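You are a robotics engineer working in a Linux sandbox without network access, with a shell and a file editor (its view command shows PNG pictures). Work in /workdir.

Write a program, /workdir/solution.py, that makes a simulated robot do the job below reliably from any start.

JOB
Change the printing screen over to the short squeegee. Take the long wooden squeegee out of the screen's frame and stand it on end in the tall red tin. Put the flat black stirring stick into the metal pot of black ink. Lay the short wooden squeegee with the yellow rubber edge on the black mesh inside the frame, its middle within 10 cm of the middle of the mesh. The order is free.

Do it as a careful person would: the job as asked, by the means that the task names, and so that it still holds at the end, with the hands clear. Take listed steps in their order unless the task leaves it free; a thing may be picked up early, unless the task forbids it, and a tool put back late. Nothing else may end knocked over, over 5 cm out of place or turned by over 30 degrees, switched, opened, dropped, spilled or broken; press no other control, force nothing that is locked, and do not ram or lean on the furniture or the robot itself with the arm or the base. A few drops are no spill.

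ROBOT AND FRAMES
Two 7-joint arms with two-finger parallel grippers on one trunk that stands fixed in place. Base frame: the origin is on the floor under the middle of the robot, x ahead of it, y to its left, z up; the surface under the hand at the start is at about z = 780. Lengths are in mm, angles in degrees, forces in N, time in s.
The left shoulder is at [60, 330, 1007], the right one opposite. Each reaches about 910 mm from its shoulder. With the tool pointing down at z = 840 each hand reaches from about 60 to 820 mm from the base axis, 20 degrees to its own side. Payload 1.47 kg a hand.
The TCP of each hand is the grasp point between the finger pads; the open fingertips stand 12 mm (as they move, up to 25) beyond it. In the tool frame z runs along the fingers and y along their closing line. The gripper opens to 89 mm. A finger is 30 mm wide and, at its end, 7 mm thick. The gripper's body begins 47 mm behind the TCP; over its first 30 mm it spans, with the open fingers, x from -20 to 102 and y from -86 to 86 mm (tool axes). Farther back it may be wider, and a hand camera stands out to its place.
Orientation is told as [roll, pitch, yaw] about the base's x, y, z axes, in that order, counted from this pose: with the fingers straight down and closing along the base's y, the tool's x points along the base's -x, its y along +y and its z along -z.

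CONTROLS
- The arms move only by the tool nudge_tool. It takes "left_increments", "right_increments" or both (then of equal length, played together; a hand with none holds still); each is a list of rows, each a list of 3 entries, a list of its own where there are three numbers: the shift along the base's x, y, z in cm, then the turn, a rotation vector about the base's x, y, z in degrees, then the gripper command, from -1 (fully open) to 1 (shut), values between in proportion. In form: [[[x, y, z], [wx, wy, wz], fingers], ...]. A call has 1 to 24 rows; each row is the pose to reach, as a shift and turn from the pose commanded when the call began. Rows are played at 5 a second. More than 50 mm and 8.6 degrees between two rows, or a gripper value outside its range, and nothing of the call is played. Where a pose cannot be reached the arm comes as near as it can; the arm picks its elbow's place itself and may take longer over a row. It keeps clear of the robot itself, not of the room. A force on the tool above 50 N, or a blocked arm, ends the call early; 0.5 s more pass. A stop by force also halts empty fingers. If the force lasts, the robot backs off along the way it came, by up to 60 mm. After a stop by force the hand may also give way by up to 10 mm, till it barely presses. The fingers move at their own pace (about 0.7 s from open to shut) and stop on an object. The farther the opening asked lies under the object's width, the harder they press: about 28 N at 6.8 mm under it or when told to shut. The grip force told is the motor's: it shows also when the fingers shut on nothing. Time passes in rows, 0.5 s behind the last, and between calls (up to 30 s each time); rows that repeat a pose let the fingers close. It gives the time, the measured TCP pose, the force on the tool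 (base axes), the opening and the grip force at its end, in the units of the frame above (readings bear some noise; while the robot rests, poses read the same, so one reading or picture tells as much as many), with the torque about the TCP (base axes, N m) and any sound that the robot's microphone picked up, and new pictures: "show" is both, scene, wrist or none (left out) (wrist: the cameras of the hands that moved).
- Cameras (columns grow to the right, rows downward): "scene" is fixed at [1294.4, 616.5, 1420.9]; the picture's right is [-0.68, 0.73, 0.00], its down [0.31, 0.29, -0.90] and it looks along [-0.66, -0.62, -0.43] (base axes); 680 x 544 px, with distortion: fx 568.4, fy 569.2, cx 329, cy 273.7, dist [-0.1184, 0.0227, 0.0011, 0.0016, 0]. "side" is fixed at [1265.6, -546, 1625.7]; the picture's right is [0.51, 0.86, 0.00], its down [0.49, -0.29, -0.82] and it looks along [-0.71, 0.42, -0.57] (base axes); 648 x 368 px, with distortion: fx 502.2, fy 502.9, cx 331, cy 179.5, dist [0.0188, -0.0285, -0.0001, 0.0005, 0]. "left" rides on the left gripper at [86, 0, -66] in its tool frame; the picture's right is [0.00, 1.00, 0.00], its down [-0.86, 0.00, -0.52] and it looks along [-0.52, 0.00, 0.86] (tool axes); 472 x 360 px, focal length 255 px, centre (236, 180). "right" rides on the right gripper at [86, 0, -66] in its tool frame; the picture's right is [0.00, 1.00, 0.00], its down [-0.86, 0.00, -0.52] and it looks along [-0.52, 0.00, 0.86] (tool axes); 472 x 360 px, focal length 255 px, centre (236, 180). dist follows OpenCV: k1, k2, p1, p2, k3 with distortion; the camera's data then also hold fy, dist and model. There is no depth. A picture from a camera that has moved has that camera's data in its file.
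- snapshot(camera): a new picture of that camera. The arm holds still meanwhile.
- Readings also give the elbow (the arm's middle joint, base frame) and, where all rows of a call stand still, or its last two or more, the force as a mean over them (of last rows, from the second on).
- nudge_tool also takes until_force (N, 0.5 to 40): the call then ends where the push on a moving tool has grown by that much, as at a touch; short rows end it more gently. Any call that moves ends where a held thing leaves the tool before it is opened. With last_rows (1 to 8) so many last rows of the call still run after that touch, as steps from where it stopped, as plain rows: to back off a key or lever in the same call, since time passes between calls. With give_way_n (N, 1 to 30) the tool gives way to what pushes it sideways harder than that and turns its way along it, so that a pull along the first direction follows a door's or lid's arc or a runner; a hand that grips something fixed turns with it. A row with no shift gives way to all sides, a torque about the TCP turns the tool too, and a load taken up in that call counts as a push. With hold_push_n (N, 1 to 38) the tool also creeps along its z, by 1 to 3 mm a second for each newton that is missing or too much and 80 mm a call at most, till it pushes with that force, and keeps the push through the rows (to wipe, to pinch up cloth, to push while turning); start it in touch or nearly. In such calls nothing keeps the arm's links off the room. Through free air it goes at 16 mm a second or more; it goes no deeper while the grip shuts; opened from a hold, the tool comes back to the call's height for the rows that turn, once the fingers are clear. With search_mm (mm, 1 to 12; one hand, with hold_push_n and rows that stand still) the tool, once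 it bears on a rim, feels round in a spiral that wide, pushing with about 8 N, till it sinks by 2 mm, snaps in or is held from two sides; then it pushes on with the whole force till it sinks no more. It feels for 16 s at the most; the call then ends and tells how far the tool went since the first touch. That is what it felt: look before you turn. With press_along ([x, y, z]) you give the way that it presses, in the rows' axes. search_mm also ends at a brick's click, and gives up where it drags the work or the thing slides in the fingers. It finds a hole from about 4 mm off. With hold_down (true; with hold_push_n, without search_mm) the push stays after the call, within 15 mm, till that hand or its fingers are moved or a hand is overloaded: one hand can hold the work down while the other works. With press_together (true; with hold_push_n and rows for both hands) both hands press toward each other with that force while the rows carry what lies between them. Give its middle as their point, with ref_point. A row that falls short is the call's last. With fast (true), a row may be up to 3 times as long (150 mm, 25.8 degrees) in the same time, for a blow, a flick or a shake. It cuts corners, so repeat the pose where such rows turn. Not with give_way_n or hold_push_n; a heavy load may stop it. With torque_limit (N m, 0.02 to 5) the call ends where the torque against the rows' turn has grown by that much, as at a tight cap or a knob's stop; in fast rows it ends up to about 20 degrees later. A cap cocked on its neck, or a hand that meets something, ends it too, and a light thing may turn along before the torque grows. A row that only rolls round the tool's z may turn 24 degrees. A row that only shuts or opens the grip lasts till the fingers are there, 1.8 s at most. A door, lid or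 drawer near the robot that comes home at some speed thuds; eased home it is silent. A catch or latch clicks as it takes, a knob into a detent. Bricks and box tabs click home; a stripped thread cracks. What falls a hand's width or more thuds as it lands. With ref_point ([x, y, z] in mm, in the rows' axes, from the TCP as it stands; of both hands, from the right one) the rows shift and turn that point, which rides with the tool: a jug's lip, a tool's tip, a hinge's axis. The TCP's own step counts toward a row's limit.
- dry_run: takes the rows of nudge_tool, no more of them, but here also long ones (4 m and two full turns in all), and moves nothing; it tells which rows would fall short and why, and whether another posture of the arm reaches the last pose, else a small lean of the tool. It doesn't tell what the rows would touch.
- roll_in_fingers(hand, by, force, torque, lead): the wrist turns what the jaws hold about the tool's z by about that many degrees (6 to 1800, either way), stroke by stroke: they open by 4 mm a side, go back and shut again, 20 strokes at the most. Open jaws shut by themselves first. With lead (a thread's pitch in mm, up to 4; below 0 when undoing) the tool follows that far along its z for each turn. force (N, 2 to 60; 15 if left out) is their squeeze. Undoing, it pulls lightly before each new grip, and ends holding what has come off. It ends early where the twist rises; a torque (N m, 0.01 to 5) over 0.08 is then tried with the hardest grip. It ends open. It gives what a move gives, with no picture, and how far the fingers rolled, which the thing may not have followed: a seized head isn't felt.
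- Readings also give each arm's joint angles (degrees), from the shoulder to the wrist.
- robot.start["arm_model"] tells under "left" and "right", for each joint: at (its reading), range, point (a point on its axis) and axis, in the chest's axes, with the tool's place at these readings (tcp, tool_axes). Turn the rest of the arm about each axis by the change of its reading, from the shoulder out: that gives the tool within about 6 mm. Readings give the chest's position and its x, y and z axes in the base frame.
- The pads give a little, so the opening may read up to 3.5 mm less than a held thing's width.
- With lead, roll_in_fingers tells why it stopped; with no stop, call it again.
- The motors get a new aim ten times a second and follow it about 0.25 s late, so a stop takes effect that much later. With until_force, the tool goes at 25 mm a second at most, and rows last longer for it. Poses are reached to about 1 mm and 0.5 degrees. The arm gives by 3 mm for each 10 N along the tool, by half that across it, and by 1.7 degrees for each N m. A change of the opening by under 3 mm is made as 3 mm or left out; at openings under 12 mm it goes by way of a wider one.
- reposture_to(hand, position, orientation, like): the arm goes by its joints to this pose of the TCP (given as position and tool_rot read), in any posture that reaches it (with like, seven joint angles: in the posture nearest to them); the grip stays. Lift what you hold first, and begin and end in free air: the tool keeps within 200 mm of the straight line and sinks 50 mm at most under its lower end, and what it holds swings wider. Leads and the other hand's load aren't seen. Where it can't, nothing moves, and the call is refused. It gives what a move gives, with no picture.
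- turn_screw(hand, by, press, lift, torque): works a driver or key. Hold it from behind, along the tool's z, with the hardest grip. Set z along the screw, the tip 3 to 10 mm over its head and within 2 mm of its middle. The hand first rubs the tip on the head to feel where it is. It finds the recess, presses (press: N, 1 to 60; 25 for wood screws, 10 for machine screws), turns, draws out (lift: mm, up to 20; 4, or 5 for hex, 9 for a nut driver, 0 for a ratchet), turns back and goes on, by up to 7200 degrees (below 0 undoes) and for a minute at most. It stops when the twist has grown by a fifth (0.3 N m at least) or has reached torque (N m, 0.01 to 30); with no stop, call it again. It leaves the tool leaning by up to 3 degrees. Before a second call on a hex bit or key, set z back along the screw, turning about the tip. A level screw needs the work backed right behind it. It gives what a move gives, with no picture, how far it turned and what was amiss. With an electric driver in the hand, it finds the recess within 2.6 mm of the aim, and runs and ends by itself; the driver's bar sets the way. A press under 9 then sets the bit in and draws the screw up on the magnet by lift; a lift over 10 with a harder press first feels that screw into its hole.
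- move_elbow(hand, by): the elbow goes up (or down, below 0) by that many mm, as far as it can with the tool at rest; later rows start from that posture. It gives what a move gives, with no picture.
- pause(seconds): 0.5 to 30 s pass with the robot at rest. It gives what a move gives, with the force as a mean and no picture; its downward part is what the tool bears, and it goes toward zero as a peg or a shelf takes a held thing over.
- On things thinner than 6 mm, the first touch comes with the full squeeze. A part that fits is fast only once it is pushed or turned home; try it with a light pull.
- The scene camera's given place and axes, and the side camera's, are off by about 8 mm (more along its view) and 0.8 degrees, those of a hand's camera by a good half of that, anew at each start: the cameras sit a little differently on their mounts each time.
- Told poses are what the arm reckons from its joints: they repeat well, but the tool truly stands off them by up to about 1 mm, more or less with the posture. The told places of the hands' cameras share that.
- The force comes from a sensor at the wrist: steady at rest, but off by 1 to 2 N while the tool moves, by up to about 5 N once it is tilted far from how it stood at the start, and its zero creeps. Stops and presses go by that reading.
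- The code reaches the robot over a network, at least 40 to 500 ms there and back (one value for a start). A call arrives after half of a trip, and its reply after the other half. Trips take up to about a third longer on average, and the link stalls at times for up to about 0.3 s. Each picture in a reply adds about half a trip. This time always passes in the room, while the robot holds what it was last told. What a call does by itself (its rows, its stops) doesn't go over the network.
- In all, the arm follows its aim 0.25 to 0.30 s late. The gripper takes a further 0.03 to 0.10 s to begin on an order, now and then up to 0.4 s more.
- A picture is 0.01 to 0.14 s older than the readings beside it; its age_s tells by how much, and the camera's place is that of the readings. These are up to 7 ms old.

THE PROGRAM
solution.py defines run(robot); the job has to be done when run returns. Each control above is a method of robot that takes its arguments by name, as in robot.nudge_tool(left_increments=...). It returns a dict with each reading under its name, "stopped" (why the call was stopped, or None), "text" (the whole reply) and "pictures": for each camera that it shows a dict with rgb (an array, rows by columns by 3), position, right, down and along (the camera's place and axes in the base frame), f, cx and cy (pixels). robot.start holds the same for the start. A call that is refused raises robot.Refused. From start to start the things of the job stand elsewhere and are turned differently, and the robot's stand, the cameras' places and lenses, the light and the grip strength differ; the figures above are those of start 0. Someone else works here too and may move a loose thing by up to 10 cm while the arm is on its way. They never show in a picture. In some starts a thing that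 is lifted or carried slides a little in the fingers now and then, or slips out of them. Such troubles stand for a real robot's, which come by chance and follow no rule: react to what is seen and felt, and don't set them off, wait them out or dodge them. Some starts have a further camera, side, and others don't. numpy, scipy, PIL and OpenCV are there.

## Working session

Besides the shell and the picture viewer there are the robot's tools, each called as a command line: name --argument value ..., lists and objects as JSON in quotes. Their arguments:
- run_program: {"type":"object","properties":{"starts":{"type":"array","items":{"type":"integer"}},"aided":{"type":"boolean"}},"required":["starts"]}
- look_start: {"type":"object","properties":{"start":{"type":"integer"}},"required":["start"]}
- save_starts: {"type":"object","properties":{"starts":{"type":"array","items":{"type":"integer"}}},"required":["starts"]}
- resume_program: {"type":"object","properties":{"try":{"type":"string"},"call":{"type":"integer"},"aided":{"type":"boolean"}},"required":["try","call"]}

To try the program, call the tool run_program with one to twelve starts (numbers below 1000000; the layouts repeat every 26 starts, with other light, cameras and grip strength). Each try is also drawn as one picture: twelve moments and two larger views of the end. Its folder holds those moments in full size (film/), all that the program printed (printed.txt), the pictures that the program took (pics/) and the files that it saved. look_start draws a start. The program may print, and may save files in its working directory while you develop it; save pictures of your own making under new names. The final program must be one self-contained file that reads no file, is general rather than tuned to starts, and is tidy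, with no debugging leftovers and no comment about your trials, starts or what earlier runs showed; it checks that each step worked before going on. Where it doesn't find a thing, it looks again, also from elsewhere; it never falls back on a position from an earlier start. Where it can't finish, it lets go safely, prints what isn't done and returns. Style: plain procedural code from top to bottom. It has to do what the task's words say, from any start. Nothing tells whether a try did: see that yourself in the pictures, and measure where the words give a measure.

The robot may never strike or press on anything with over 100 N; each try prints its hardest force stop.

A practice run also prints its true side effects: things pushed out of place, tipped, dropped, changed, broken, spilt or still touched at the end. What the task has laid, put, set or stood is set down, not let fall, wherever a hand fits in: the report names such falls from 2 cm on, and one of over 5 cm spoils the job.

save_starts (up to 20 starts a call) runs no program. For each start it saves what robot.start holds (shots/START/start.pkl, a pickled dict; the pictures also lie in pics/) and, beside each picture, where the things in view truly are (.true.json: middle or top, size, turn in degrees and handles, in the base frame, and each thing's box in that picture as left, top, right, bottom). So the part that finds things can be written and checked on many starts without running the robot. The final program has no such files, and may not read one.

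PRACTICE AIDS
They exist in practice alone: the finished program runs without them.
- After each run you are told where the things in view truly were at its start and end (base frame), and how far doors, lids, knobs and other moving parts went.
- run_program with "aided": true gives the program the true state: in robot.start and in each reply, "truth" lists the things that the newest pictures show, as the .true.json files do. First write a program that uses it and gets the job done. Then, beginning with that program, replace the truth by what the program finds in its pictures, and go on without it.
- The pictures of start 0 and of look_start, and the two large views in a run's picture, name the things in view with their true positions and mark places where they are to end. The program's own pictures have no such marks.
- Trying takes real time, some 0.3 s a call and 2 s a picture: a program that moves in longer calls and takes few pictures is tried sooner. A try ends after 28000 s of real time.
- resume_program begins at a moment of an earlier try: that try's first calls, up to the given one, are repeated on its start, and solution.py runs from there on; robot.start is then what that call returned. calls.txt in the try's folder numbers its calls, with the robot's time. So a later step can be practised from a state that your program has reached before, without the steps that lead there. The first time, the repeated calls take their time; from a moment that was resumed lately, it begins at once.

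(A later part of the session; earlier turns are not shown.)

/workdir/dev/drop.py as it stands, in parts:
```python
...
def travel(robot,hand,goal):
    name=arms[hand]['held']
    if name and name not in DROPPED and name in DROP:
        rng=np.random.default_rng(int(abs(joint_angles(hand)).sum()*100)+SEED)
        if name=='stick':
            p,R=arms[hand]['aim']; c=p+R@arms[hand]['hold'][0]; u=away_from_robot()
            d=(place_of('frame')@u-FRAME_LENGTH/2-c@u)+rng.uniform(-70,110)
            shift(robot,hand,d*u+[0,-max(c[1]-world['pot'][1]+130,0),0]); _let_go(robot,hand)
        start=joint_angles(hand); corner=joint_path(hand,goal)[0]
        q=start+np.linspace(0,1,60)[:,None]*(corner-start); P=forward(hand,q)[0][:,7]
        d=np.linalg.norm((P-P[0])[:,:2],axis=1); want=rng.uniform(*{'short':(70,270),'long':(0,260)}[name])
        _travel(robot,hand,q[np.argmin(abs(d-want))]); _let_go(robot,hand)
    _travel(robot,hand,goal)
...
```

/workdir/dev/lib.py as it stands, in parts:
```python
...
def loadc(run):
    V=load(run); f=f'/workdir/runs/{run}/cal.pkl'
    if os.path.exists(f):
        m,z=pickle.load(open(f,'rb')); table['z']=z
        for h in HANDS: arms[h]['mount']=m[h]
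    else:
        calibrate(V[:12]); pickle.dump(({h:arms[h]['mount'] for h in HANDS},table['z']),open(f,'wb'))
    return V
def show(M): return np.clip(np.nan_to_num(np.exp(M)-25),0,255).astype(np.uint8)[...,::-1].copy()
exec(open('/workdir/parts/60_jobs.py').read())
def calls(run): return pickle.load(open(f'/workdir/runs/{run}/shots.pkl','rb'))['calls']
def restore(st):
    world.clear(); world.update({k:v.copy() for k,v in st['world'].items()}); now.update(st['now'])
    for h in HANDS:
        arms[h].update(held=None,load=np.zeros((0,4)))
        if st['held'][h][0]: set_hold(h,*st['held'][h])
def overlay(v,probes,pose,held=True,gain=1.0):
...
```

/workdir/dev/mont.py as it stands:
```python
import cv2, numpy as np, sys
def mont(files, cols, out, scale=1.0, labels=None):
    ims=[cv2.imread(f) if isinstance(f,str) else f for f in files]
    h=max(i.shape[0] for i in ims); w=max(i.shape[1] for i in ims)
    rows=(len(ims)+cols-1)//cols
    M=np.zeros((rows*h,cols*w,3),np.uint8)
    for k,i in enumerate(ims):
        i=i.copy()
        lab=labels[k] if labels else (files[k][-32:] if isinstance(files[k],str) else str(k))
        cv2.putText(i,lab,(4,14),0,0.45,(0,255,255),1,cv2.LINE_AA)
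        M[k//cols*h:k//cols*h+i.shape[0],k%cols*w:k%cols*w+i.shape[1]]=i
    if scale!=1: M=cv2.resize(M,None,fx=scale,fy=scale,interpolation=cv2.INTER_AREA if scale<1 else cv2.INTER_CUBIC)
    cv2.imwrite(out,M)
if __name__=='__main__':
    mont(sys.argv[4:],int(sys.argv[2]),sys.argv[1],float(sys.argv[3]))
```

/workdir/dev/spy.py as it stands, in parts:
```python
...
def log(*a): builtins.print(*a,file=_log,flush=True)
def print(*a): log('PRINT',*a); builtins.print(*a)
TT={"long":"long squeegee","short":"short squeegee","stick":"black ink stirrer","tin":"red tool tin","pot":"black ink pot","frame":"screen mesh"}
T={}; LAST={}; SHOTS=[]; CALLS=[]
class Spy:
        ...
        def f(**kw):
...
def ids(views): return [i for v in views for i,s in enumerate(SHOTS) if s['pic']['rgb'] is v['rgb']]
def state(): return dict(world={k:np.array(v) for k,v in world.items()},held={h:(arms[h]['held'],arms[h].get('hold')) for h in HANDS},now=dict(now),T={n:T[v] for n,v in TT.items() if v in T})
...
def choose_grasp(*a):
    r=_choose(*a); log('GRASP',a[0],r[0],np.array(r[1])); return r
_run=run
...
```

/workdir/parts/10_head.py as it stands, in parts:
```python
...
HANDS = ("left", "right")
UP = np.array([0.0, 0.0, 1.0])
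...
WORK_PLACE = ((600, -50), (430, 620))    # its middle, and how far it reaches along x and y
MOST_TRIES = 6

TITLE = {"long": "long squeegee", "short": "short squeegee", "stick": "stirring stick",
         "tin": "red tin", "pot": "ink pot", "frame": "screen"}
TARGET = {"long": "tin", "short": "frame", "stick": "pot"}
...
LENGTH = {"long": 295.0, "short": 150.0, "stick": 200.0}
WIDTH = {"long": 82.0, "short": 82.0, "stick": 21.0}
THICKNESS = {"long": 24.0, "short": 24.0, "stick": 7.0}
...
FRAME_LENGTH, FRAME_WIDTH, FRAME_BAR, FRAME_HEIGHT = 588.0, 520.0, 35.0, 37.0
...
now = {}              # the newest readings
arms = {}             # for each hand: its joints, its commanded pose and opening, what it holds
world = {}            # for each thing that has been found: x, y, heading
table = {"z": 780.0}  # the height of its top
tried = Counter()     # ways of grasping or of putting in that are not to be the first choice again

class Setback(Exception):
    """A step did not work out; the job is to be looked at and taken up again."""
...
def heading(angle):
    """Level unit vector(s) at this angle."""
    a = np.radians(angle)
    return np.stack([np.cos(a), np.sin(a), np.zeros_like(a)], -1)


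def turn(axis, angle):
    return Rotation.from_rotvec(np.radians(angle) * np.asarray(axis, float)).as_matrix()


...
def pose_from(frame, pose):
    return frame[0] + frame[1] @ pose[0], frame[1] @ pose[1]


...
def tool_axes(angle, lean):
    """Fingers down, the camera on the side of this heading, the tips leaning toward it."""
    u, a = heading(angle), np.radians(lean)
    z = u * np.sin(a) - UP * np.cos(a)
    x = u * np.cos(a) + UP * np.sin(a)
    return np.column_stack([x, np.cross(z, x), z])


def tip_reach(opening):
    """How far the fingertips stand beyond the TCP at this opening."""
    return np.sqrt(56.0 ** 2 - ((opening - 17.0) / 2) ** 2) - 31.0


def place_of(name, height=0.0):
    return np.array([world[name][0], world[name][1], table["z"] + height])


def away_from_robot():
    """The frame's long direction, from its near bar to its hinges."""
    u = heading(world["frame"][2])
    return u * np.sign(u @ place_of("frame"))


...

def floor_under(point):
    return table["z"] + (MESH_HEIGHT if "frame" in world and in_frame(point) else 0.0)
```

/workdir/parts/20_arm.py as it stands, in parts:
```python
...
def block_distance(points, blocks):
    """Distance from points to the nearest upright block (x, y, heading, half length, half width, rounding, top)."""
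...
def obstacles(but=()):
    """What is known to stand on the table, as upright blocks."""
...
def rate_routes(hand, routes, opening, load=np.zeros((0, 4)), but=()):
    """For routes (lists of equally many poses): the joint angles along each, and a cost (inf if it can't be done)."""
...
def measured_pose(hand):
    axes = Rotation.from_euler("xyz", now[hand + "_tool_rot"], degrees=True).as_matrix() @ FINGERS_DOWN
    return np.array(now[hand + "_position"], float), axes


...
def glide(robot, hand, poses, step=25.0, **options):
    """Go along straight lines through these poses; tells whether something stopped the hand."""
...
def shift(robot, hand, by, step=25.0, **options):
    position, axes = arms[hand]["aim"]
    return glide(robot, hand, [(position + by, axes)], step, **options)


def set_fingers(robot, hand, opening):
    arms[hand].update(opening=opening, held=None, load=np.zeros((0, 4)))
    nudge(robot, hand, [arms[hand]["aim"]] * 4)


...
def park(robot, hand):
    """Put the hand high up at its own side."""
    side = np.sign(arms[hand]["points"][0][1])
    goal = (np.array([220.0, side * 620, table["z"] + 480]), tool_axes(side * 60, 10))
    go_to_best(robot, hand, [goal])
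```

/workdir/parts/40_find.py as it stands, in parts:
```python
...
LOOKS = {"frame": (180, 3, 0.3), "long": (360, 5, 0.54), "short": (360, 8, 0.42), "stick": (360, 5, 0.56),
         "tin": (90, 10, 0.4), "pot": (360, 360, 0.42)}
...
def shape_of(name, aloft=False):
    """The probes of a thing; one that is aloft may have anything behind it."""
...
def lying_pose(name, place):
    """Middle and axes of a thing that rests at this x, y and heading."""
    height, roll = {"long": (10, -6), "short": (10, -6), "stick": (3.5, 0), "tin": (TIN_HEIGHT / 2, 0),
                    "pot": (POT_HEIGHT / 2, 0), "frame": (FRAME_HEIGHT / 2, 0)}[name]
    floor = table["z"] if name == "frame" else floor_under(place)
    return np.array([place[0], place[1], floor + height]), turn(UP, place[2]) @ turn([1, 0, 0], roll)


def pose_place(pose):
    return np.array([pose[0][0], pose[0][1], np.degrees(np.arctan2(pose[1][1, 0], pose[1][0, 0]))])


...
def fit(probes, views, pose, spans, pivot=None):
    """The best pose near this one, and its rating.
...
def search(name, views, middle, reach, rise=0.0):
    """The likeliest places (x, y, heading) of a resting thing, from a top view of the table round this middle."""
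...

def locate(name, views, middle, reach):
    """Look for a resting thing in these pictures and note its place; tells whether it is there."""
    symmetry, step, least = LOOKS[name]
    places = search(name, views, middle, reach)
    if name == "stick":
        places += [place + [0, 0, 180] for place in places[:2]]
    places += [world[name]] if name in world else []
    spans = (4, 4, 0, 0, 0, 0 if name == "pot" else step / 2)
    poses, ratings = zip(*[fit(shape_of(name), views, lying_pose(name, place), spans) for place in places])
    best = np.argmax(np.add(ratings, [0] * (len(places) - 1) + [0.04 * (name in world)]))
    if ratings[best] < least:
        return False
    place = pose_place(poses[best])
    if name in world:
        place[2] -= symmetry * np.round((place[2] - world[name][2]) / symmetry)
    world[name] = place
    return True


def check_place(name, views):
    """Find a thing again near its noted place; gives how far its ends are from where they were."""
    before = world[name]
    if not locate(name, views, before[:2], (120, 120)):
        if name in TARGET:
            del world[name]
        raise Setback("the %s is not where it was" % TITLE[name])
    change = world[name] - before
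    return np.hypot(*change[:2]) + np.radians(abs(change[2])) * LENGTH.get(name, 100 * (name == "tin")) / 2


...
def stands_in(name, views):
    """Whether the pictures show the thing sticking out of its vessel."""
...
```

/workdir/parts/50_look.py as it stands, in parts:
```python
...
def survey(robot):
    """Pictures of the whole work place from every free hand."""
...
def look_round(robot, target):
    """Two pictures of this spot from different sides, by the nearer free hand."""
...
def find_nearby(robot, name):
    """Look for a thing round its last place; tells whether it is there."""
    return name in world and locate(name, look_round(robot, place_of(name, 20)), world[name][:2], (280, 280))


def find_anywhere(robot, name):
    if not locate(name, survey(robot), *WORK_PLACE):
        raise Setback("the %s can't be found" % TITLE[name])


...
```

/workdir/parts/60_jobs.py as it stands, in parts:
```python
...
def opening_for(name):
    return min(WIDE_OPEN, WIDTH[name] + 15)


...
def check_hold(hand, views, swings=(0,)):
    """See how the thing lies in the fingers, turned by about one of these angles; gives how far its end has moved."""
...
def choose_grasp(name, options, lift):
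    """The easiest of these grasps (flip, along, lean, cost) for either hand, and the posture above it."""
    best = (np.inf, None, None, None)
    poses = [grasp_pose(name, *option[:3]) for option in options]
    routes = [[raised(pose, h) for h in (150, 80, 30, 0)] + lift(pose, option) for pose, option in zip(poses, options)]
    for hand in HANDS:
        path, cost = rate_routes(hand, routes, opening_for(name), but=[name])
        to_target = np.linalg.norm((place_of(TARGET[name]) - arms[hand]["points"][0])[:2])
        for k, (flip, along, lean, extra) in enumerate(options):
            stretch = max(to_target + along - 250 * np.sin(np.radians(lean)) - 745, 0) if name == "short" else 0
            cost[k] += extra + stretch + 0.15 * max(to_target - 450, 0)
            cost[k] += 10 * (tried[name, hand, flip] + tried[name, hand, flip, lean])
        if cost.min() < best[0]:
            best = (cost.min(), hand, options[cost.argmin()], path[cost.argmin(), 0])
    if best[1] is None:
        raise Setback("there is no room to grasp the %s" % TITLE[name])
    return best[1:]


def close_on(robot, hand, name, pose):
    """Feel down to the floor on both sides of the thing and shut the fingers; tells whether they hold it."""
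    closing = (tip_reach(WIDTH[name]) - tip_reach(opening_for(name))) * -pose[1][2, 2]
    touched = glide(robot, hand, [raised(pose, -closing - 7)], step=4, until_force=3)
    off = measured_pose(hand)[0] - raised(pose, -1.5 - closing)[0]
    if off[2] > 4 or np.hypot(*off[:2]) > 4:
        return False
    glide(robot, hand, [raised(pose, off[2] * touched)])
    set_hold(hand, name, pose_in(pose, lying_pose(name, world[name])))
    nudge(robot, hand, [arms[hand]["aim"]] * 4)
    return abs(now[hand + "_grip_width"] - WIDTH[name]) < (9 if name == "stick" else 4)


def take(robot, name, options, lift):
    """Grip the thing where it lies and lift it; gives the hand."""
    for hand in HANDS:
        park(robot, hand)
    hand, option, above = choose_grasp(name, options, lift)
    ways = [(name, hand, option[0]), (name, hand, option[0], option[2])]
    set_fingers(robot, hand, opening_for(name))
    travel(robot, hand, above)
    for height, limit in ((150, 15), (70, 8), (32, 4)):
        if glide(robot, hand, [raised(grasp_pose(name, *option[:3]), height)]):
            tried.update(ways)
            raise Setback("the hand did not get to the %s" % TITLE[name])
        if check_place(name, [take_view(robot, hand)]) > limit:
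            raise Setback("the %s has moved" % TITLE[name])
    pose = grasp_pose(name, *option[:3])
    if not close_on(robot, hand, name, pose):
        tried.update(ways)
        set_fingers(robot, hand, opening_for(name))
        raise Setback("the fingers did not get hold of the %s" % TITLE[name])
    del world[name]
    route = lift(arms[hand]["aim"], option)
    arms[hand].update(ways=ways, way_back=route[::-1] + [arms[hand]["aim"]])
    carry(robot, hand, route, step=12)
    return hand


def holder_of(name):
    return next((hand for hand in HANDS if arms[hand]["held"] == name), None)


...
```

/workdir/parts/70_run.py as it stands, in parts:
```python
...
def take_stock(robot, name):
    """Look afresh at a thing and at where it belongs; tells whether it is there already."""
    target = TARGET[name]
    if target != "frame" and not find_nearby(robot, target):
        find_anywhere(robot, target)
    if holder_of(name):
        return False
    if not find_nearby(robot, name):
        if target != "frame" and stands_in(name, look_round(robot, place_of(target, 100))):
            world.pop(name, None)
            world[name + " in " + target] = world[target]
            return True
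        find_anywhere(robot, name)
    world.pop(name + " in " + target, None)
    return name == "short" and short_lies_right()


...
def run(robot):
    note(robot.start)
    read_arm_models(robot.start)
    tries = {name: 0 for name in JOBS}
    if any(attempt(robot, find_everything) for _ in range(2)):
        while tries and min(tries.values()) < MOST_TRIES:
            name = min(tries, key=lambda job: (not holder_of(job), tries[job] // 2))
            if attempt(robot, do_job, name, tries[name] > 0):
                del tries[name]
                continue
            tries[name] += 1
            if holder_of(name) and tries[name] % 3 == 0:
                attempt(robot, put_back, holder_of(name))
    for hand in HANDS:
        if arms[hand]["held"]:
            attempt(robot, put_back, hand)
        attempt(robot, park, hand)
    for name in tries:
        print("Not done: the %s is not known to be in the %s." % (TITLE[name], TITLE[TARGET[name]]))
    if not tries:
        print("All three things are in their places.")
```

```bash
cd /workdir && python3 - <<'E'
def sub(p,a,b,n=1):
    s=open(p).read(); assert s.count(a)>=1,(p,a); open(p,'w').write(s.replace(a,b))
s=open('parts/40_find.py').read()
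i,j=s.index('def locate('),s.index('def check_place')
s=s[:i]+'''def least_rating(name):
    """What it takes to believe a find; a little less after each search of the whole table that was in vain."""
    return LOOKS[name][2] - 0.03 * min(tried[name, "search"], 3)


def flat_place(name, views, middle, reach):
    """The likeliest place of a thing that rests flat on the table or the mesh, and its rating."""
    places = search(name, views, middle, reach)
    if name == "stick":
        places += [place + [0, 0, 180] for place in places[:2]]
    places += [world[name]] if name in world else []
    spans = (4, 4, 0, 0, 0, 0 if name == "pot" else LOOKS[name][1] / 2)
    poses, ratings = zip(*[fit(shape_of(name), views, lying_pose(name, place), spans) for place in places])
    best = np.argmax(np.add(ratings, [0] * (len(places) - 1) + [0.04 * (name in world)]))
    return pose_place(poses[best]), ratings[best]


def locate(name, views, middle, reach):
    """Look for a resting thing in these pictures and note its place; tells whether it is there."""
    place, rating = flat_place(name, views, middle, reach)
    if rating < least_rating(name):
        return False
    if name in world:
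        symmetry = LOOKS[name][0]
        place[2] -= symmetry * np.round((place[2] - world[name][2]) / symmetry)
    world[name] = place
    return True


def leaning_pose(name, views, middle, reach):
    """The pose of a thing that leans on another or lies on it; None unless that suits the pictures best."""
    tilts = list(product((0,) if name == "stick" else (-22, 0, 22), (-20, -10, 0, 10, 20), (0,)))
    found = []
    for place in search(name, views, middle, reach, 5) + search(name, views, middle, reach, 30):
        centre, axes = lying_pose(name, place)
        for roll, pitch, rise in tilts + [(0, 0, FRAME_HEIGHT)]:
            rise += abs(np.sin(np.radians([roll, pitch]))) @ [WIDTH[name], LENGTH[name]] / 2
            guess = centre + rise * UP, axes @ turn([0, 1, 0], pitch) @ turn([1, 0, 0], roll)
            found.append(fit(shape_of(name), views, guess, (8, 6, 4, 6, 3, 4), guess[0]))
    pose, rating = max(found, key=lambda candidate: candidate[1])
    lifted = pose[0][2] > lying_pose(name, pose[0] * [1, 1, 0])[0][2] + 5
    rival = max(least_rating(name), flat_place(name, views, middle, reach)[1])
    return pose if lifted and rating > rival + 0.035 else None


'''+s[j:]
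open('parts/40_find.py','w').write(s)
sub('parts/40_find.py','''        if name in TARGET:
            del world[name]
''','')
sub('parts/50_look.py','''    if not locate(name, survey(robot), *WORK_PLACE):
''','''    if not locate(name, survey(robot), *WORK_PLACE):
        tried[name, "search"] += 1
''')
sub('parts/10_head.py','# ways of grasping or of putting in that are not to be the first choice again','# how often each way of grasping, putting in or searching has been tried')
sub('parts/10_head.py','MOST_TRIES = 6','MOST_TRIES = 8')
sub('parts/10_head.py','''def floor_under(point):''','''def on_bare_ground(points):
    """Which points lie in the frame or on the free strip of table in front of it."""
    offsets = points - place_of("frame")
    along, across = offsets @ away_from_robot(), abs(offsets @ np.cross(UP, away_from_robot()))
    in_front = (along < -FRAME_LENGTH / 2) & (along > -FRAME_LENGTH / 2 - 240) & (across < FRAME_WIDTH / 2 + 70)
    return in_front | (abs(along) < FRAME_LENGTH / 2) & (across < FRAME_WIDTH / 2)


def floor_under(point):''')
sub('parts/60_jobs.py','''    if best[1] is None:
        raise Setback("there is no room to grasp the %s" % TITLE[name])
    return best[1:]
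''','''    return best[1:]


def way_into_the_open(name, pose):
    """The shortest level shift that takes a thing at this pose to where there is room all round it."""
    outline = np.array([[u * LENGTH[name], v * WIDTH[name], -THICKNESS[name] / 2]
                        for u in np.linspace(-0.5, 0.5, 13) for v in (-0.5, 0, 0.5)])
    leaning, blocks = pose[0] + outline @ pose[1].T, obstacles(but=[name])
    flat = pose[0] * [1, 1, 0] + outline * [1, 1, 0] @ turn(UP, pose_place(pose)[2]).T + (table["z"] + 3) * UP
    for distance, angle in product(range(30, 300, 15), range(0, 360, 10)):
        by = distance * heading(angle)
        if on_bare_ground(flat + by).all() and block_distance(flat + by, blocks).min() > 35:
            gaps = block_distance(leaning + np.linspace(0, 1, 30)[:, None, None] * by, blocks)
            if (gaps > np.minimum(gaps[0], 0) - 3).all():
                return by
    raise Setback("there is no way to draw the %s into the open" % TITLE[name])


def draw_clear(robot, name, pose):
    """Press the shut fingers lightly on a thing that leans or lies hemmed in, and draw it into the open."""
    world[name] = pose_place(pose)
    by = way_into_the_open(name, pose)
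    ahead = 0.25 * LENGTH[name] * (by @ pose[1][:, 0]) / np.linalg.norm(by)
    spot = pose[0] + pose[1] @ [ahead, 0 if name == "stick" else -15, THICKNESS[name] / 2]
    goal = (spot + by) * [1, 1, 0] + (floor_under(spot + by) + THICKNESS[name]) * UP
    routes, leans = [], []
    for angle, lean in product(range(0, 360, 30), (0, 15, 30)):
        axes = tool_axes(angle, lean)
        tips = axes @ [-15 * (lean > 0), 0, tip_reach(0)]
        routes.append([(point - tips, axes) for point in (spot + 120 * UP, spot + 15 * UP, goal, goal + 120 * UP)])
        leans.append(lean)
    for hand in HANDS:
        park(robot, hand)
    paths, costs = zip(*[rate_routes(hand, routes, 0, but=[name]) for hand in HANDS])
    costs = np.array(costs) + np.array(leans) / 3
    if not np.isfinite(costs.min()):
        raise Setback("no hand can get at the %s" % TITLE[name])
    side, k = np.unravel_index(costs.argmin(), costs.shape)
    hand = HANDS[side]
    set_fingers(robot, hand, 0)
    travel(robot, hand, paths[side][k, 0])
    if glide(robot, hand, routes[k][1:2]) or not shift(robot, hand, -55 * UP, step=4, until_force=4):
        raise Setback("the fingers did not come to bear on the %s" % TITLE[name])
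    pieces = int(np.linalg.norm(by) / 40) + 1
    for _ in range(pieces):
        shift(robot, hand, by / pieces, step=3, hold_push_n=6)
        if np.linalg.norm(now[hand + "_wrist_force"][:2]) > 15:
            break
    world[name][:2] += by[:2]
    shift(robot, hand, 130 * UP, step=15)
''')
sub('parts/60_jobs.py','''    ways = [(name''','''    if hand is None:
        draw_clear(robot, name, lying_pose(name, world[name]))
        raise Setback("there was no room to grasp the %s" % TITLE[name])
    ways = [(name''')
sub('parts/60_jobs.py','''        path, cost = rate_routes(hand, routes, opening_for(name), but=[name])
        to_target = np.linalg.norm((place_of(TARGET[name]) - arms[hand]["points"][0])[:2])
''','''        to_target = np.linalg.norm((place_of(TARGET[name]) - arms[hand]["points"][0])[:2])
        if to_target > FARTHEST[TARGET[name]]:
            continue
        path, cost = rate_routes(hand, routes, opening_for(name), but=[name])
''')
sub('parts/10_head.py','''
# Sizes''','''FARTHEST = {"tin": 700, "frame": 950, "pot": 750}    # from the shoulder of a hand that is to bring something there

# Sizes''')
s=open('parts/70_run.py').read()
i,j=s.index('    if not find_nearby(robot, name):'),s.index('    world.pop(name + " in " + target, None)')
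s=s[:i]+'''    leaning, found = None, False
    if name in world:
        views = look_round(robot, place_of(name, 20))
        leaning = leaning_pose(name, views, world[name][:2], (240, 240))
        found = not leaning and locate(name, views, world[name][:2], (280, 280))
    if not found and target != "frame" and stands_in(name, look_round(robot, place_of(target, 100))):
        world.pop(name, None)
        world[name + " in " + target] = world[target]
        return True
    if leaning:
        draw_clear(robot, name, leaning)
        raise Setback("the %s did not lie flat" % TITLE[name])
    if not found:
        find_anywhere(robot, name)
'''+s[j:]
s=s.replace('''            if holder_of(name) and tries[name] % 3 == 0:
''','''            if tries[name] == MOST_TRIES - 2:
                world.pop(name, None)    # so that it is sought all over the table
            if holder_of(name) and tries[name] % 3 == 0:
''')
open('parts/70_run.py','w').write(s)
E
cat >> dev/spy.py <<'E'
_leaning=leaning_pose
def leaning_pose(name,views,middle,reach):
    FITS.clear(); CALLS.append(('askew',name,ids(views),(middle,reach),state())); r=_leaning(name,views,middle,reach); t=T.get(TT[name],{})
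    log('LEANING',name,ids(views),r and r[0],r and np.degrees(np.arcsin(r[1][2,:2])),'best %.2f flat %.2f'%(max(f[1] for f in FITS),max(f[1] for f in FITS[-5:])),'true',t.get('centre'),t.get('tilt')); return r
_way=way_into_the_open
def way_into_the_open(name,pose):
    r=_way(name,pose); log('DRAG',name,r); return r
E
sed -i "s/    r=_choose(\*a); log('GRASP',a\[0\],r\[0\],np.array(r\[1\])); return r/    r=_choose(*a); log('GRASP',a[0],r[0],r[1] and np.array(r[1])); return r/" dev/spy.py
sed -i "s/^DROP=.*/DROP=('short','stick'); SEED=0/; s/'short':(70,270)/'short':(70,220)/" dev/drop.py
dev/build.sh spy drop
```

```text
1445 solution.py
```

run_program --starts '[30,31,32,24]' --aided true

```text
start 30: the program ran to its end; ended at 1049 s after 610 calls; force stops 0; side effects: short squeegee was dropped, not set down; short squeegee was let fall 10 cm into its place; picture: runs/015_start30/film.png
truly, at the start (base frame, mm): long squeegee middle [634.0, 48.0, 796.0], turned -90.0 degrees; red tool tin middle [335.0, -418.0, 865.0], turned -140.0 degrees; black ink stirrer middle [380.0, 135.0, 783.0], turned -9.0 degrees; black ink pot middle [430.0, 289.0, 823.0], turned -105.0 degrees; short squeegee middle [374.0, -95.0, 790.0], turned -90.0 degrees; screen mesh top [810.0, 48.0, 786.0], turned -90.0 degrees
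truly, at the end (base frame, mm): long squeegee middle [334.0, -418.0, 931.0], turned -144.0 degrees; red tool tin middle [335.0, -418.0, 865.0], turned -140.0 degrees; black ink stirrer middle [472.0, 165.0, 808.0], turned -29.0 degrees; black ink pot middle [430.0, 289.0, 823.0], turned -105.0 degrees; short squeegee middle [444.0, -107.0, 821.0], turned -89.0 degrees; screen mesh top [810.0, 48.0, 786.0], turned -90.0 degrees
truly, parts that move: printing screen turns from 0 (shut) to 100 (open) degrees: -0 at the start, -0 to -0 on the way, -0 at the end; right wing screw turns from 0 (shut) to 180 (open) degrees: 0 at the start, 0 to 0 on the way, 0 at the end
Setback: dropped on purpose.
The short squeegee is no longer in the hand.
Setback: the short squeegee can't be found.
Setback: dropped on purpose.
The stirring stick is no longer in the hand.
Setback: the stirring stick did not lie flat.
Setback: the short squeegee can't be found.
Setback: the short squeegee has moved.
Setback: the stirring stick did not lie flat.
Setback: the stirring stick did not lie flat.
Setback: the short squeegee has moved.
Setback: there is no way to draw the short squeegee into the open.
Setback: the stirring stick did not lie flat.
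Setback: the stirring stick did not lie flat.
Setback: the short squeegee can't be found.
Setback: the short squeegee can't be found.
Setback: the stirring stick can't be found.
Setback: the stirring stick can't be found.
Not done: the short squeegee is not known to be in the screen.
Not done: the stirring stick is not known to be in the ink pot.

start 31: the program ran to its end; ended at 955 s after 606 calls; force stops 0; side effects: none; picture: runs/015_start31/film.png
truly, at the start (base frame, mm): long squeegee middle [634.0, 48.0, 796.0], turned -90.0 degrees; red tool tin middle [419.0, -443.0, 865.0], turned 151.0 degrees; black ink stirrer middle [309.0, 232.0, 783.0], turned -69.0 degrees; black ink pot middle [460.0, 152.0, 823.0], turned 43.0 degrees; short squeegee middle [374.0, -95.0, 790.0], turned -90.0 degrees; screen mesh top [810.0, 48.0, 786.0], turned -90.0 degrees
truly, at the end (base frame, mm): long squeegee middle [418.0, -443.0, 931.0], turned -178.0 degrees; red tool tin middle [419.0, -443.0, 865.0], turned 151.0 degrees; black ink stirrer middle [466.0, 2.0, 792.0], turned -68.0 degrees; black ink pot middle [455.0, 146.0, 823.0], turned 30.0 degrees; short squeegee middle [810.0, 51.0, 796.0], turned -30.0 degrees; screen mesh top [810.0, 48.0, 786.0], turned -90.0 degrees
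truly, parts that move: printing screen turns from 0 (shut) to 100 (open) degrees: -0 at the start, -0 to -0 on the way, -0 at the end; middle wing screw turns from 0 (shut) to 180 (open) degrees: 0 at the start, 0 to 0 on the way, 0 at the end; left wing screw turns from 0 (shut) to 180 (open) degrees: 0 at the start, 0 to 0 on the way, 0 at the end; right wing screw turns from 0 (shut) to 180 (open) degrees: 0 at the start, 0 to 0 on the way, 0 at the end
Setback: the hand with the short squeegee was stopped.
The short squeegee is no longer in the hand.
Setback: dropped on purpose.
The short squeegee is no longer in the hand.
Setback: dropped on purpose.
The stirring stick is no longer in the hand.
Setback: the stirring stick can't be found.
Setback: there was no room to grasp the short squeegee.
Setback: the hand with the short squeegee was stopped.
The short squeegee is no longer in the hand.
Setback: the stirring stick can't be found.
Setback: the stirring stick can't be found.
Setback: the stirring stick did not lie flat.
Setback: the stirring stick can't be found.
Setback: the stirring stick can't be found.
Setback: the stirring stick can't be found.
Not done: the stirring stick is not known to be in the ink pot.

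start 32: the program ran to its end; ended at 1231 s after 702 calls; force stops 0; side effects: none; picture: runs/015_start32/film.png
truly, at the start (base frame, mm): long squeegee middle [584.0, 98.0, 796.0], turned -90.0 degrees; red tool tin middle [366.0, -408.0, 865.0], turned 12.0 degrees; black ink stirrer middle [232.0, 71.0, 783.0], turned -84.0 degrees; black ink pot middle [378.0, 323.0, 823.0], turned -47.0 degrees; short squeegee middle [324.0, -45.0, 790.0], turned -90.0 degrees; screen mesh top [760.0, 98.0, 786.0], turned -90.0 degrees
truly, at the end (base frame, mm): long squeegee middle [366.0, -415.0, 931.0], turned 15.0 degrees; red tool tin middle [366.0, -408.0, 865.0], turned 12.0 degrees; black ink stirrer middle [398.0, 346.0, 860.0], turned -132.0 degrees; black ink pot middle [377.0, 322.0, 823.0], turned -47.0 degrees; short squeegee middle [760.0, 93.0, 796.0], turned -45.0 degrees; screen mesh top [760.0, 98.0, 786.0], turned -90.0 degrees
truly, parts that move: printing screen turns from 0 (shut) to 100 (open) degrees: -0 at the start, -0 to -0 on the way, -0 at the end; middle wing screw turns from 0 (shut) to 180 (open) degrees: 0 at the start, 0 to 0 on the way, 0 at the end; left wing screw turns from 0 (shut) to 180 (open) degrees: 0 at the start, 0 to 0 on the way, 0 at the end; right wing screw turns from 0 (shut) to 180 (open) degrees: 0 at the start, 0 to 0 on the way, 0 at the end
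Setback: the long squeegee has moved.
Setback: the long squeegee did not come to stand in the red tin.
Setback: the long squeegee can't be seen in the red tin.
Setback: the hand with the short squeegee was stopped.
The short squeegee is no longer in the hand.
Setback: the hand with the short squeegee was stopped.
The short squeegee is no longer in the hand.
Setback: dropped on purpose.
The stirring stick is no longer in the hand.
Setback: the long squeegee can't be found.
Setback: dropped on purpose.
The short squeegee is no longer in the hand.
Setback: the short squeegee did not lie flat.
Setback: the long squeegee can't be found.
Setback: the long squeegee can't be found.
Setback: the short squeegee has moved.
Setback: the hand with the short squeegee was stopped.
The short squeegee is no longer in the hand.
Setback: the long squeegee can't be found.
Setback: the long squeegee can't be found.
Not done: the long squeegee is not known to be in the red tin.

start 24: the program ran to its end; ended at 864 s after 536 calls; force stops 0; side effects: none; picture: runs/015_start24/film.png
truly, at the start (base frame, mm): long squeegee middle [634.0, -2.0, 796.0], turned -90.0 degrees; red tool tin middle [301.0, -507.0, 865.0], turned -142.0 degrees; black ink stirrer middle [375.0, 59.0, 783.0], turned -167.0 degrees; black ink pot middle [410.0, 246.0, 823.0], turned 140.0 degrees; short squeegee middle [374.0, -145.0, 790.0], turned -90.0 degrees; screen mesh top [810.0, -2.0, 786.0], turned -90.0 degrees
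truly, at the end (base frame, mm): long squeegee middle [301.0, -507.0, 931.0], turned -140.0 degrees; red tool tin middle [301.0, -507.0, 865.0], turned -142.0 degrees; black ink stirrer middle [583.0, 76.0, 813.0], turned -151.0 degrees; black ink pot middle [410.0, 246.0, 823.0], turned 140.0 degrees; short squeegee middle [812.0, -8.0, 796.0], turned -150.0 degrees; screen mesh top [810.0, -2.0, 786.0], turned -90.0 degrees
truly, parts that move: printing screen turns from 0 (shut) to 100 (open) degrees: -0 at the start, -0 to -0 on the way, -0 at the end; middle wing screw turns from 0 (shut) to 180 (open) degrees: 0 at the start, 0 to 0 on the way, 0 at the end; right wing screw turns from 0 (shut) to 180 (open) degrees: 0 at the start, 0 to 0 on the way, 0 at the end; left wing screw turns from 0 (shut) to 180 (open) degrees: 0 at the start, 0 to 0 on the way, 0 at the end
Setback: the hand with the short squeegee was stopped.
The short squeegee is no longer in the hand.
Setback: dropped on purpose.
The short squeegee is no longer in the hand.
Setback: dropped on purpose.
The stirring stick is no longer in the hand.
Setback: the stirring stick did not lie flat.
Setback: the short squeegee did not lie flat.
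Setback: the stirring stick did not lie flat.
Setback: the stirring stick did not lie flat.
Setback: the stirring stick can't be found.
Setback: the stirring stick can't be found.
Setback: the stirring stick can't be found.
Setback: the stirring stick can't be found.
Not done: the stirring stick is not known to be in the ink pot.
```

```bash
cd /workdir && cat > dev/ev.sh <<'E'
#!/bin/bash
grep -h -E "$2" /workdir/runs/$1/log.txt | sed -E "s/'name': '[a-z ]*', //; s/'size': \[[0-9., ]*\], //; s/EXTRA.*//; s/q \[[^]]*\]//; s/stopped in row/row/; s/\((left|right) hand\)//; s/  +/ /g" | cut -c1-${3:-190}
E
chmod +x dev/ev.sh; dev/ev.sh 015_start32 "long|tin" | head -48
```

```text
LOCATE long [0, 1, 2] True [584.7 98.6 -90. ] err [ 0.7 0.6 -0. ] 0.59 0.74 0.41 0.42 2.5s
LOCATE tin [0, 1, 2] True [ 365.6 -408.5 -77. ] err [-0.4 -0.5 1. ] 0.71 0.07 0.30 0.24 1.0s
GRASP long right [ 1. -103.4 42. 0. ]
LOCATE long [12] True [583.9 98. -89.8] err [-0.1 -0. 0.2] 0.80 0.63 0.55 0.48 0.79 0.2s
LOCATE long [13] True [583.8 97.8 -89.8] err [-0.2 -0.2 0.2] 0.74 0.62 0.70 0.40 0.74 0.2s
LOCATE long [14] True [583.9 93.8 -89.9] err [-0.1 -4.2 0.1] 0.75 0.75 0.75 0.65 0.76 0.2s
PRINT Setback: the long squeegee has moved.
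LOCATE tin [15, 16] True [ 367.1 -408.1 -78.1] err [ 1.1 -0.1 -0.1] 0.69 0.30 0.21 0.24 0.69 0.2s
LEANING long [17, 18] None None best 0.76 flat 0.76 true [584.0, 98.0, 796.0] 84
LOCATE long [17, 18] True [584.6 98.5 -90.1] err [ 0.6 0.5 -0.1] 0.76 0.60 0.47 0.54 0.76 0.4s
GRASP long right [ 1. -103.4 42. 0. ]
LOCATE long [19] True [583.7 97.9 -89.7] err [-0.3 -0.1 0.3] 0.80 0.62 0.55 0.47 0.80 0.2s
LOCATE long [20] True [583.9 98. -89.8] err [-0.1 -0. 0.2] 0.73 0.62 0.72 0.62 0.73 0.2s
LOCATE long [21] True [584. 94.8 -89.9] err [ 0. -3.2 0.1] 0.75 0.75 0.75 0.65 0.76 0.2s
84 149.7 nudge r [584.5 -17.7 806. ] [ 0. 41.9 -89.8] Fz 0.6 w 88.7 STOP row 11 : touch 
87 158.1 nudge r [ 584.2 75.5 1034.1] [ 0. 42.2 -89.9] Fz -1.8 w 81.9 |long [584. 140. 916.] y-90.0 t90 [786.0, 1045.0] inhand [-31.5 -0.1 130.8] SHIFT
88 159.9 nudge r [ 584.5 41.6 1071.1] [ -0.1 42.2 -90. ] Fz -3.1 w 81.9 |long [584. 75. 938.] y-90.0 t90 [794.0, 1083.0] inhand [-64.7 -0.3 121. ] SHIFT
HOLD long [22] [-56.4 0.2 102. ] end [-116.7 1.1 236.6] bend -24.2 err [ 8.3 0.5 -19.1] 0.60 0.61 0.69 0.68 0.51 0.50 0.51 0.47 0.40
91 165.3 repos r [ 486.9 -134. 1220.7] [ 9.5 40.2 -87.9] Fz -3.0 w 81.9 |long [ 505. -140. 1083.] y169.0 t98 [931.0, 1234.0] inhand [-94. 1. 102.4] SHIFT
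92 167.1 repos r [ 324.7 -216.6 1254.9] [ 15.6 32.2 -90.8] Fz -2.4 w 81.9 |long [ 352. -244. 1121.] y138.0 t103 [968.0, 1274.0] inhand [-94.2 0.1 102.7]
93 169.3 repos r [ 371.2 -398.6 1249.1] [ 0. 24.1 -123.1] Fz -2.8 w 81.9 |long [ 348. -435. 1117.] y58.0 t90 [972.0, 1262.0] inhand [-93.3 0.4 103. ]
HOLD long [23, 24] [-73.6 0.2 82. ] end [-169.4 0.8 194.2] bend -40.5 err [ 19.9 -0.1 -20.9] 0.46 0.39 0.31
LOCATE tin [23, 24] True [ 366.7 -408.5 -79.2] err [ 0.7 -0.5 -1.2] 0.69 0.31 0.18 0.37 0.69 0.1s
99 180.2 nudge r [ 367.7 -404.8 1242.6] [ 0.1 40.4 -124.1] Fz -2.7 w 81.9 |long [ 366. -409. 1103.] y87.0 t90 [956.0, 1251.0] inhand [-93.9 0.8 103.4] SHIFT
HOLD long [25, 26] [-75.2 -2. 87.2] end [-169.3 -4.9 200.7] bend -39.7 err [ 18. -2.2 -16.8] 0.58 0.58 0.56
LOCATE tin [25, 26] True [ 366.4 -407.4 -77.2] err [0.4 0.6 0.8] 0.70 0.31 0.09 0.39 0.70 0.1s
102 183.2 nudge r [ 371.1 -408.5 1247.5] [ 0. 39.7 -122.3] Fz -2.8 w 81.9 |long [ 368. -414. 1108.] y69.0 t90 [961.0, 1256.0] inhand [-94. 0.3 103.3]
HOLD long [27, 28] [-76.1 -1.8 88.3] end [-169.9 -4.7 202.1] bend -39.5 err [ 17.2 -2.1 -14.2] 0.59 0.59 0.58
LOCATE tin [27, 28] True [ 366.5 -407.5 -78. ] err [ 0.5 0.5 -0. ] 0.70 0.30 0.09 0.19 0.70 0.1s
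106 191.1 nudge r [ 372.1 -407.8 1154.6] [ -0.2 39.4 -123. ] Fz -2.8 w 81.9 |long [ 368. -413. 1015.] y58.0 t90 [868.0, 1163.0] inhand [-93.7 -0.2 103.7]
107 196.5 nudge r [ 371.7 -407.5 1070.9] [ -0.3 39.4 -123. ] Fz -2.8 w 81.9 STOP row 23 : touch |long [ 368. -413. 932.] y56.0 t90 [784.0, 1080.0] inhand [-93.3 0.4 103.1] 
108 201.1 nudge r [ 371.9 -408.5 1249.2] [ 0.1 39.8 -123.3] Fz -3.0 w 81.9 |long [ 369. -414. 1110.] y72.0 t90 [962.0, 1258.0] inhand [-93.9 0.4 103. ]
PRINT Setback: the long squeegee did not come to stand in the red tin.
LOCATE tin [29, 30] True [ 367.8 -408.9 -78.2] err [ 1.8 -0.9 -0.2] 0.69 0.27 0.38 0.13 0.69 0.2s
HOLD long [31] [-121.7 1.8 50.5] end [-260.9 1.4 99.2] bend -70.7 err [-27.9 1.3 -52.4] 0.66 0.62 0.66 0.58 0.51
119 220.7 repos r [ 341.2 -446.2 1282.3] [ 3.6 51.9 -128.6] Fz -2.7 w 81.9 |long [ 361. -432. 1145.] y-144.0 t92 [996.0, 1294.0] inhand [-93.6 0.1 103.4] SHIFT
120 222.0 repos r [ 362. -414.8 1264.4] [ 0. 70.5 -123.3] Fz -2.8 w 81.9 |long [ 397. -362. 1141.] y-124.0 t90 [1005.0, 1276.0] inhand [-95.2 0.3 100.9]
HOLD long [32, 33] [-97.4 0.6 107.2] end [-195.2 -0.8 217.6] bend -41.5 err [-1.3 -0.3 5.5] 0.40 0.37 0.51
LOCATE tin [32, 33] True [ 365.8 -409.2 -78.7] err [-0.2 -1.2 -0.7] 0.11 0.40 0.13 0.12 0.41 0.1s
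126 231.6 nudge r [ 366.8 -408.2 1277.9] [ 0.1 41.9 -123.6] Fz -3.9 w 81.9 |long [ 364. -412. 1132.] y41.0 t90 [984.0, 1280.0] inhand [-100.9 -0.4 105.4] SHIFT
HOLD long [34, 35] [-92.7 -1. 103. ] end [-190.8 -4.1 213.1] bend -41.7 err [ 8.2 -0.6 -2.5] 0.66 0.65 0.63
LOCATE tin [34, 35] True [ 366.6 -407.4 -77.7] err [0.6 0.6 0.3] 0.67 0.20 0.08 0.33 0.67 0.1s
129 233.7 nudge r [ 370.1 -408.2 1272.1] [ -0.1 41.6 -122.7] Fz -2.8 w 81.9 |long [ 367. -412. 1126.] y38.0 t90 [978.0, 1274.0] inhand [-100.6 -0.4 106. ]
HOLD long [36, 37] [-92.6 -1.3 102.6] end [-190.8 -4.4 212.6] bend -41.8 err [ 9.3 -1.5 -3.6] 0.63 0.66 0.64
LOCATE tin [36, 37] True [ 366.6 -408.4 -77.7] err [ 0.6 -0.4 0.3] 0.69 0.26 0.09 0.14 0.69 0.1s
133 241.6 nudge r [ 370. -410.2 1176. ] [ -0.1 41.6 -122.7] Fz -3.1 w 81.9 |long [ 367. -414. 1030.] y38.0 t90 [882.0, 1178.0] inhand [-100.5 -0.3 106. ]
134 247.2 nudge r [ 370.3 -410.1 1082.2] [ -0.1 41.5 -122.8] Fz -2.9 w 81.9 |long [ 367. -414. 933.] y35.0 t90 [786.0, 1081.0] inhand [-102.7 -0.5 108.4] SHIFT
135 248.5 nudge r [ 370.4 -409.4 1080.3] [ -0.1 41.5 -122.8] Fz -2.6 w 81.9 STOP row 2 : touch 
```

```bash
cd /workdir && dev/ev.sh 015_start24 "DROPPED|LEANING|DRAG| w 0.[0-9] .*(MOVED|touch)| w -0.[0-9] |LOCATE stick" | head -50
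```

```text
LOCATE stick [0, 1, 2] True [ 375.9 58.4 -167.2] err [ 0.9 -0.6 -0.2] 0.64 0.44 0.44 0.45 0.75 0.42 3.4s
LEANING short [26, 27] None None best 0.52 flat 0.51 true [385.0, -148.0, 790.0] 84
DROPPED short {'centre': [491.0, -109.0, 810.0], 'yaw': -92.0, 'tilt': 118, 'foot_top_z': [780.0, 839.0]}
LOCATE stick [32] True [ 375.6 58.9 -167. ] err [ 0.6 -0.1 -0. ] 0.80 0.48 0.45 0.58 0.66 0.56 0.80 0.2s
LOCATE stick [33] True [ 374.7 59.5 -167.2] err [-0.3 0.5 -0.2] 0.56 0.82 0.64 0.43 0.50 0.67 0.82 0.2s
LOCATE stick [34] True [ 375. 59.4 -167.3] err [ 0. 0.4 -0.3] 0.58 0.45 0.67 0.81 0.43 0.65 0.81 0.2s
DROPPED stick {'centre': [583.0, 76.0, 813.0], 'yaw': -151.0, 'tilt': 165, 'foot_top_z': [785.0, 840.0]}
LEANING stick [38, 39] [ 535.8 -135.8 816.7] [-2. -1.9] best 0.77 flat 0.60 true [583.0, 76.0, 813.0] 165
DRAG stick [103.9 60. 0. ]
181 285.7 nudge r [ 537.9 -108.4 852.4] [ -0.1 0. -150. ] Fz 2.7 w 0.0 STOP row 5 : touch |short [ 487. -108. 813.] y-92.0 t107 [789.0, 836.0] MOVED 
182 288.6 nudge r [562.6 -94.2 839.1] [ 0. -0.1 -150. ] Fz -0.1 w 0.0 |short [ 482. -111. 808.] y-90.0 t114 [780.0, 835.0] MOVED
LEANING short [42, 43] [ 482.1 -111.2 807.1] [-0.2 25.3] best 0.51 flat 0.39 true [481.0, -111.0, 808.0] 114
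DRAG short [-52. 30. 0.]
201 329.1 nudge r [463.4 -92.7 850.6] [ 0. 0.1 -150.3] Fz 0.1 w 0.0 |short [ 408. -103. 790.] y-89.0 t84 [774.0, 806.0] MOVED
202 332.5 nudge r [463.2 -92.3 804.6] [ 0. 0.1 -150.3] Fz 0.9 w 0.0 STOP row 14 : touch 
203 335.3 nudge r [441. -77.8 804.4] [ 0.2 0.4 -150.3] Fz 6.2 w 0.0 |short [ 387. -101. 790.] y-80.0 t84 [774.0, 806.0] MOVED
204 338.1 nudge r [414.5 -62.7 804.6] [ 0.2 0.4 -150.3] Fz 6.4 w 0.0 |short [ 368. -101. 790.] y-70.0 t84 [774.0, 806.0] MOVED
205 340.6 nudge r [411.2 -62.8 930.9] [ 0. 0.2 -150.3] Fz -0.2 w 0.0 |short [ 364. -101. 790.] y-68.0 t84 [774.0, 806.0] MOVED
LEANING short [44, 45] None None best 0.64 flat 0.62 true [364.0, -101.0, 790.0] 84
LEANING stick [54, 55] [ 642.9 -223.2 806.9] [-7. -3.7] best 0.70 flat 0.64 true [583.0, 76.0, 813.0] 165
DRAG stick [38.6 46. 0. ]
275 458.9 nudge r [ 675.3 -212.7 814.4] [ -0.2 14.9 -90. ] Fz -0.1 w 0.0 STOP row 11 : touch 
LEANING stick [60, 61] [ 520.6 -168.6 803.4] [9.4 1.9] best 0.64 flat 0.55 true [583.0, 76.0, 813.0] 165
DRAG stick [-60. 0. 0.]
313 526.6 nudge r [ 519. -168.3 841.5] [ 0.1 -0.1 -150.1] Fz 0.3 w 0.0 STOP row 3 : touch 
LEANING stick [66, 67] None None best 0.51 flat 0.45 true [583.0, 76.0, 813.0] 165
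LOCATE stick [66, 67] False [ 460.6 -168.6 -89. ] err 0.40 0.39 0.45 0.38 0.40 0.34 0.11 0.4s
LOCATE stick [70, 71, 72] False [ 460.6 -168.6 -89. ] err 0.41 0.41 0.42 0.38 0.41 0.40 0.10 1.9s
LEANING stick [84, 85] None None best 0.48 flat 0.44 true [583.0, 76.0, 813.0] 165
LOCATE stick [84, 85] False [ 460.6 -168.6 -89. ] err 0.39 0.42 0.38 0.37 0.38 0.44 0.11 0.4s
LOCATE stick [88, 89, 90] False [ 460.6 -168.6 -89. ] err 0.38 0.42 0.45 0.37 0.39 0.42 0.10 1.8s
LOCATE stick [104, 105, 106] False None err 0.40 0.38 0.39 0.45 0.41 0.36 1.7s
LOCATE stick [120, 121, 122] False None err 0.39 0.41 0.35 0.37 0.41 0.41 1.9s
```

```bash
cd /workdir && dev/ev.sh 015_start32 "STANDS long" | head; cat > dev/t_hv.py <<'E'
exec(open('/workdir/dev/lib.py').read())
ims=[]
for a in sys.argv[1:]:
    r,i0=a.split(':'); V=loadc(r)
    for kind,who,idx,arg,st in calls(r):
        if kind!='hold' or str(idx[0]) not in i0.split(','): continue
        restore(st); vs=[V[i] for i in idx]; name=arms[who]['held']
        try: check_hold(who,vs,arg)
        except Setback: pass
        pose=pose_from(measured_pose(who),arms[who]['hold']); print(idx,pose[0]-st['T'][name]['centre'])
        for v in vs: ims.append(overlay(v,shape_of(name,True),pose,True,1.3))
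while len(ims)%3: ims.append(ims[0]*0)
cv2.imwrite('/workdir/dev/o.png',np.vstack([np.hstack(ims[k:k+3]) for k in range(0,len(ims),3)]))
E
python3 dev/t_hv.py 015_start32:22,23,27,31
```

```text
STANDS long [39, 40] False 0.28
STANDS long [68, 69] False 0.32
STANDS long [92, 93] False 0.35
STANDS long [108, 109] False 0.33
STANDS long [134, 135] False 0.35
STANDS long [150, 151] False 0.32
[22] [ 0.5 -6.7 19.7]
[23, 24] [ 5.1  8.1 27.2]
[27, 28] [ 0.5  4.7 21.9]
[31] [-29.2 -46.6  22.4]
```

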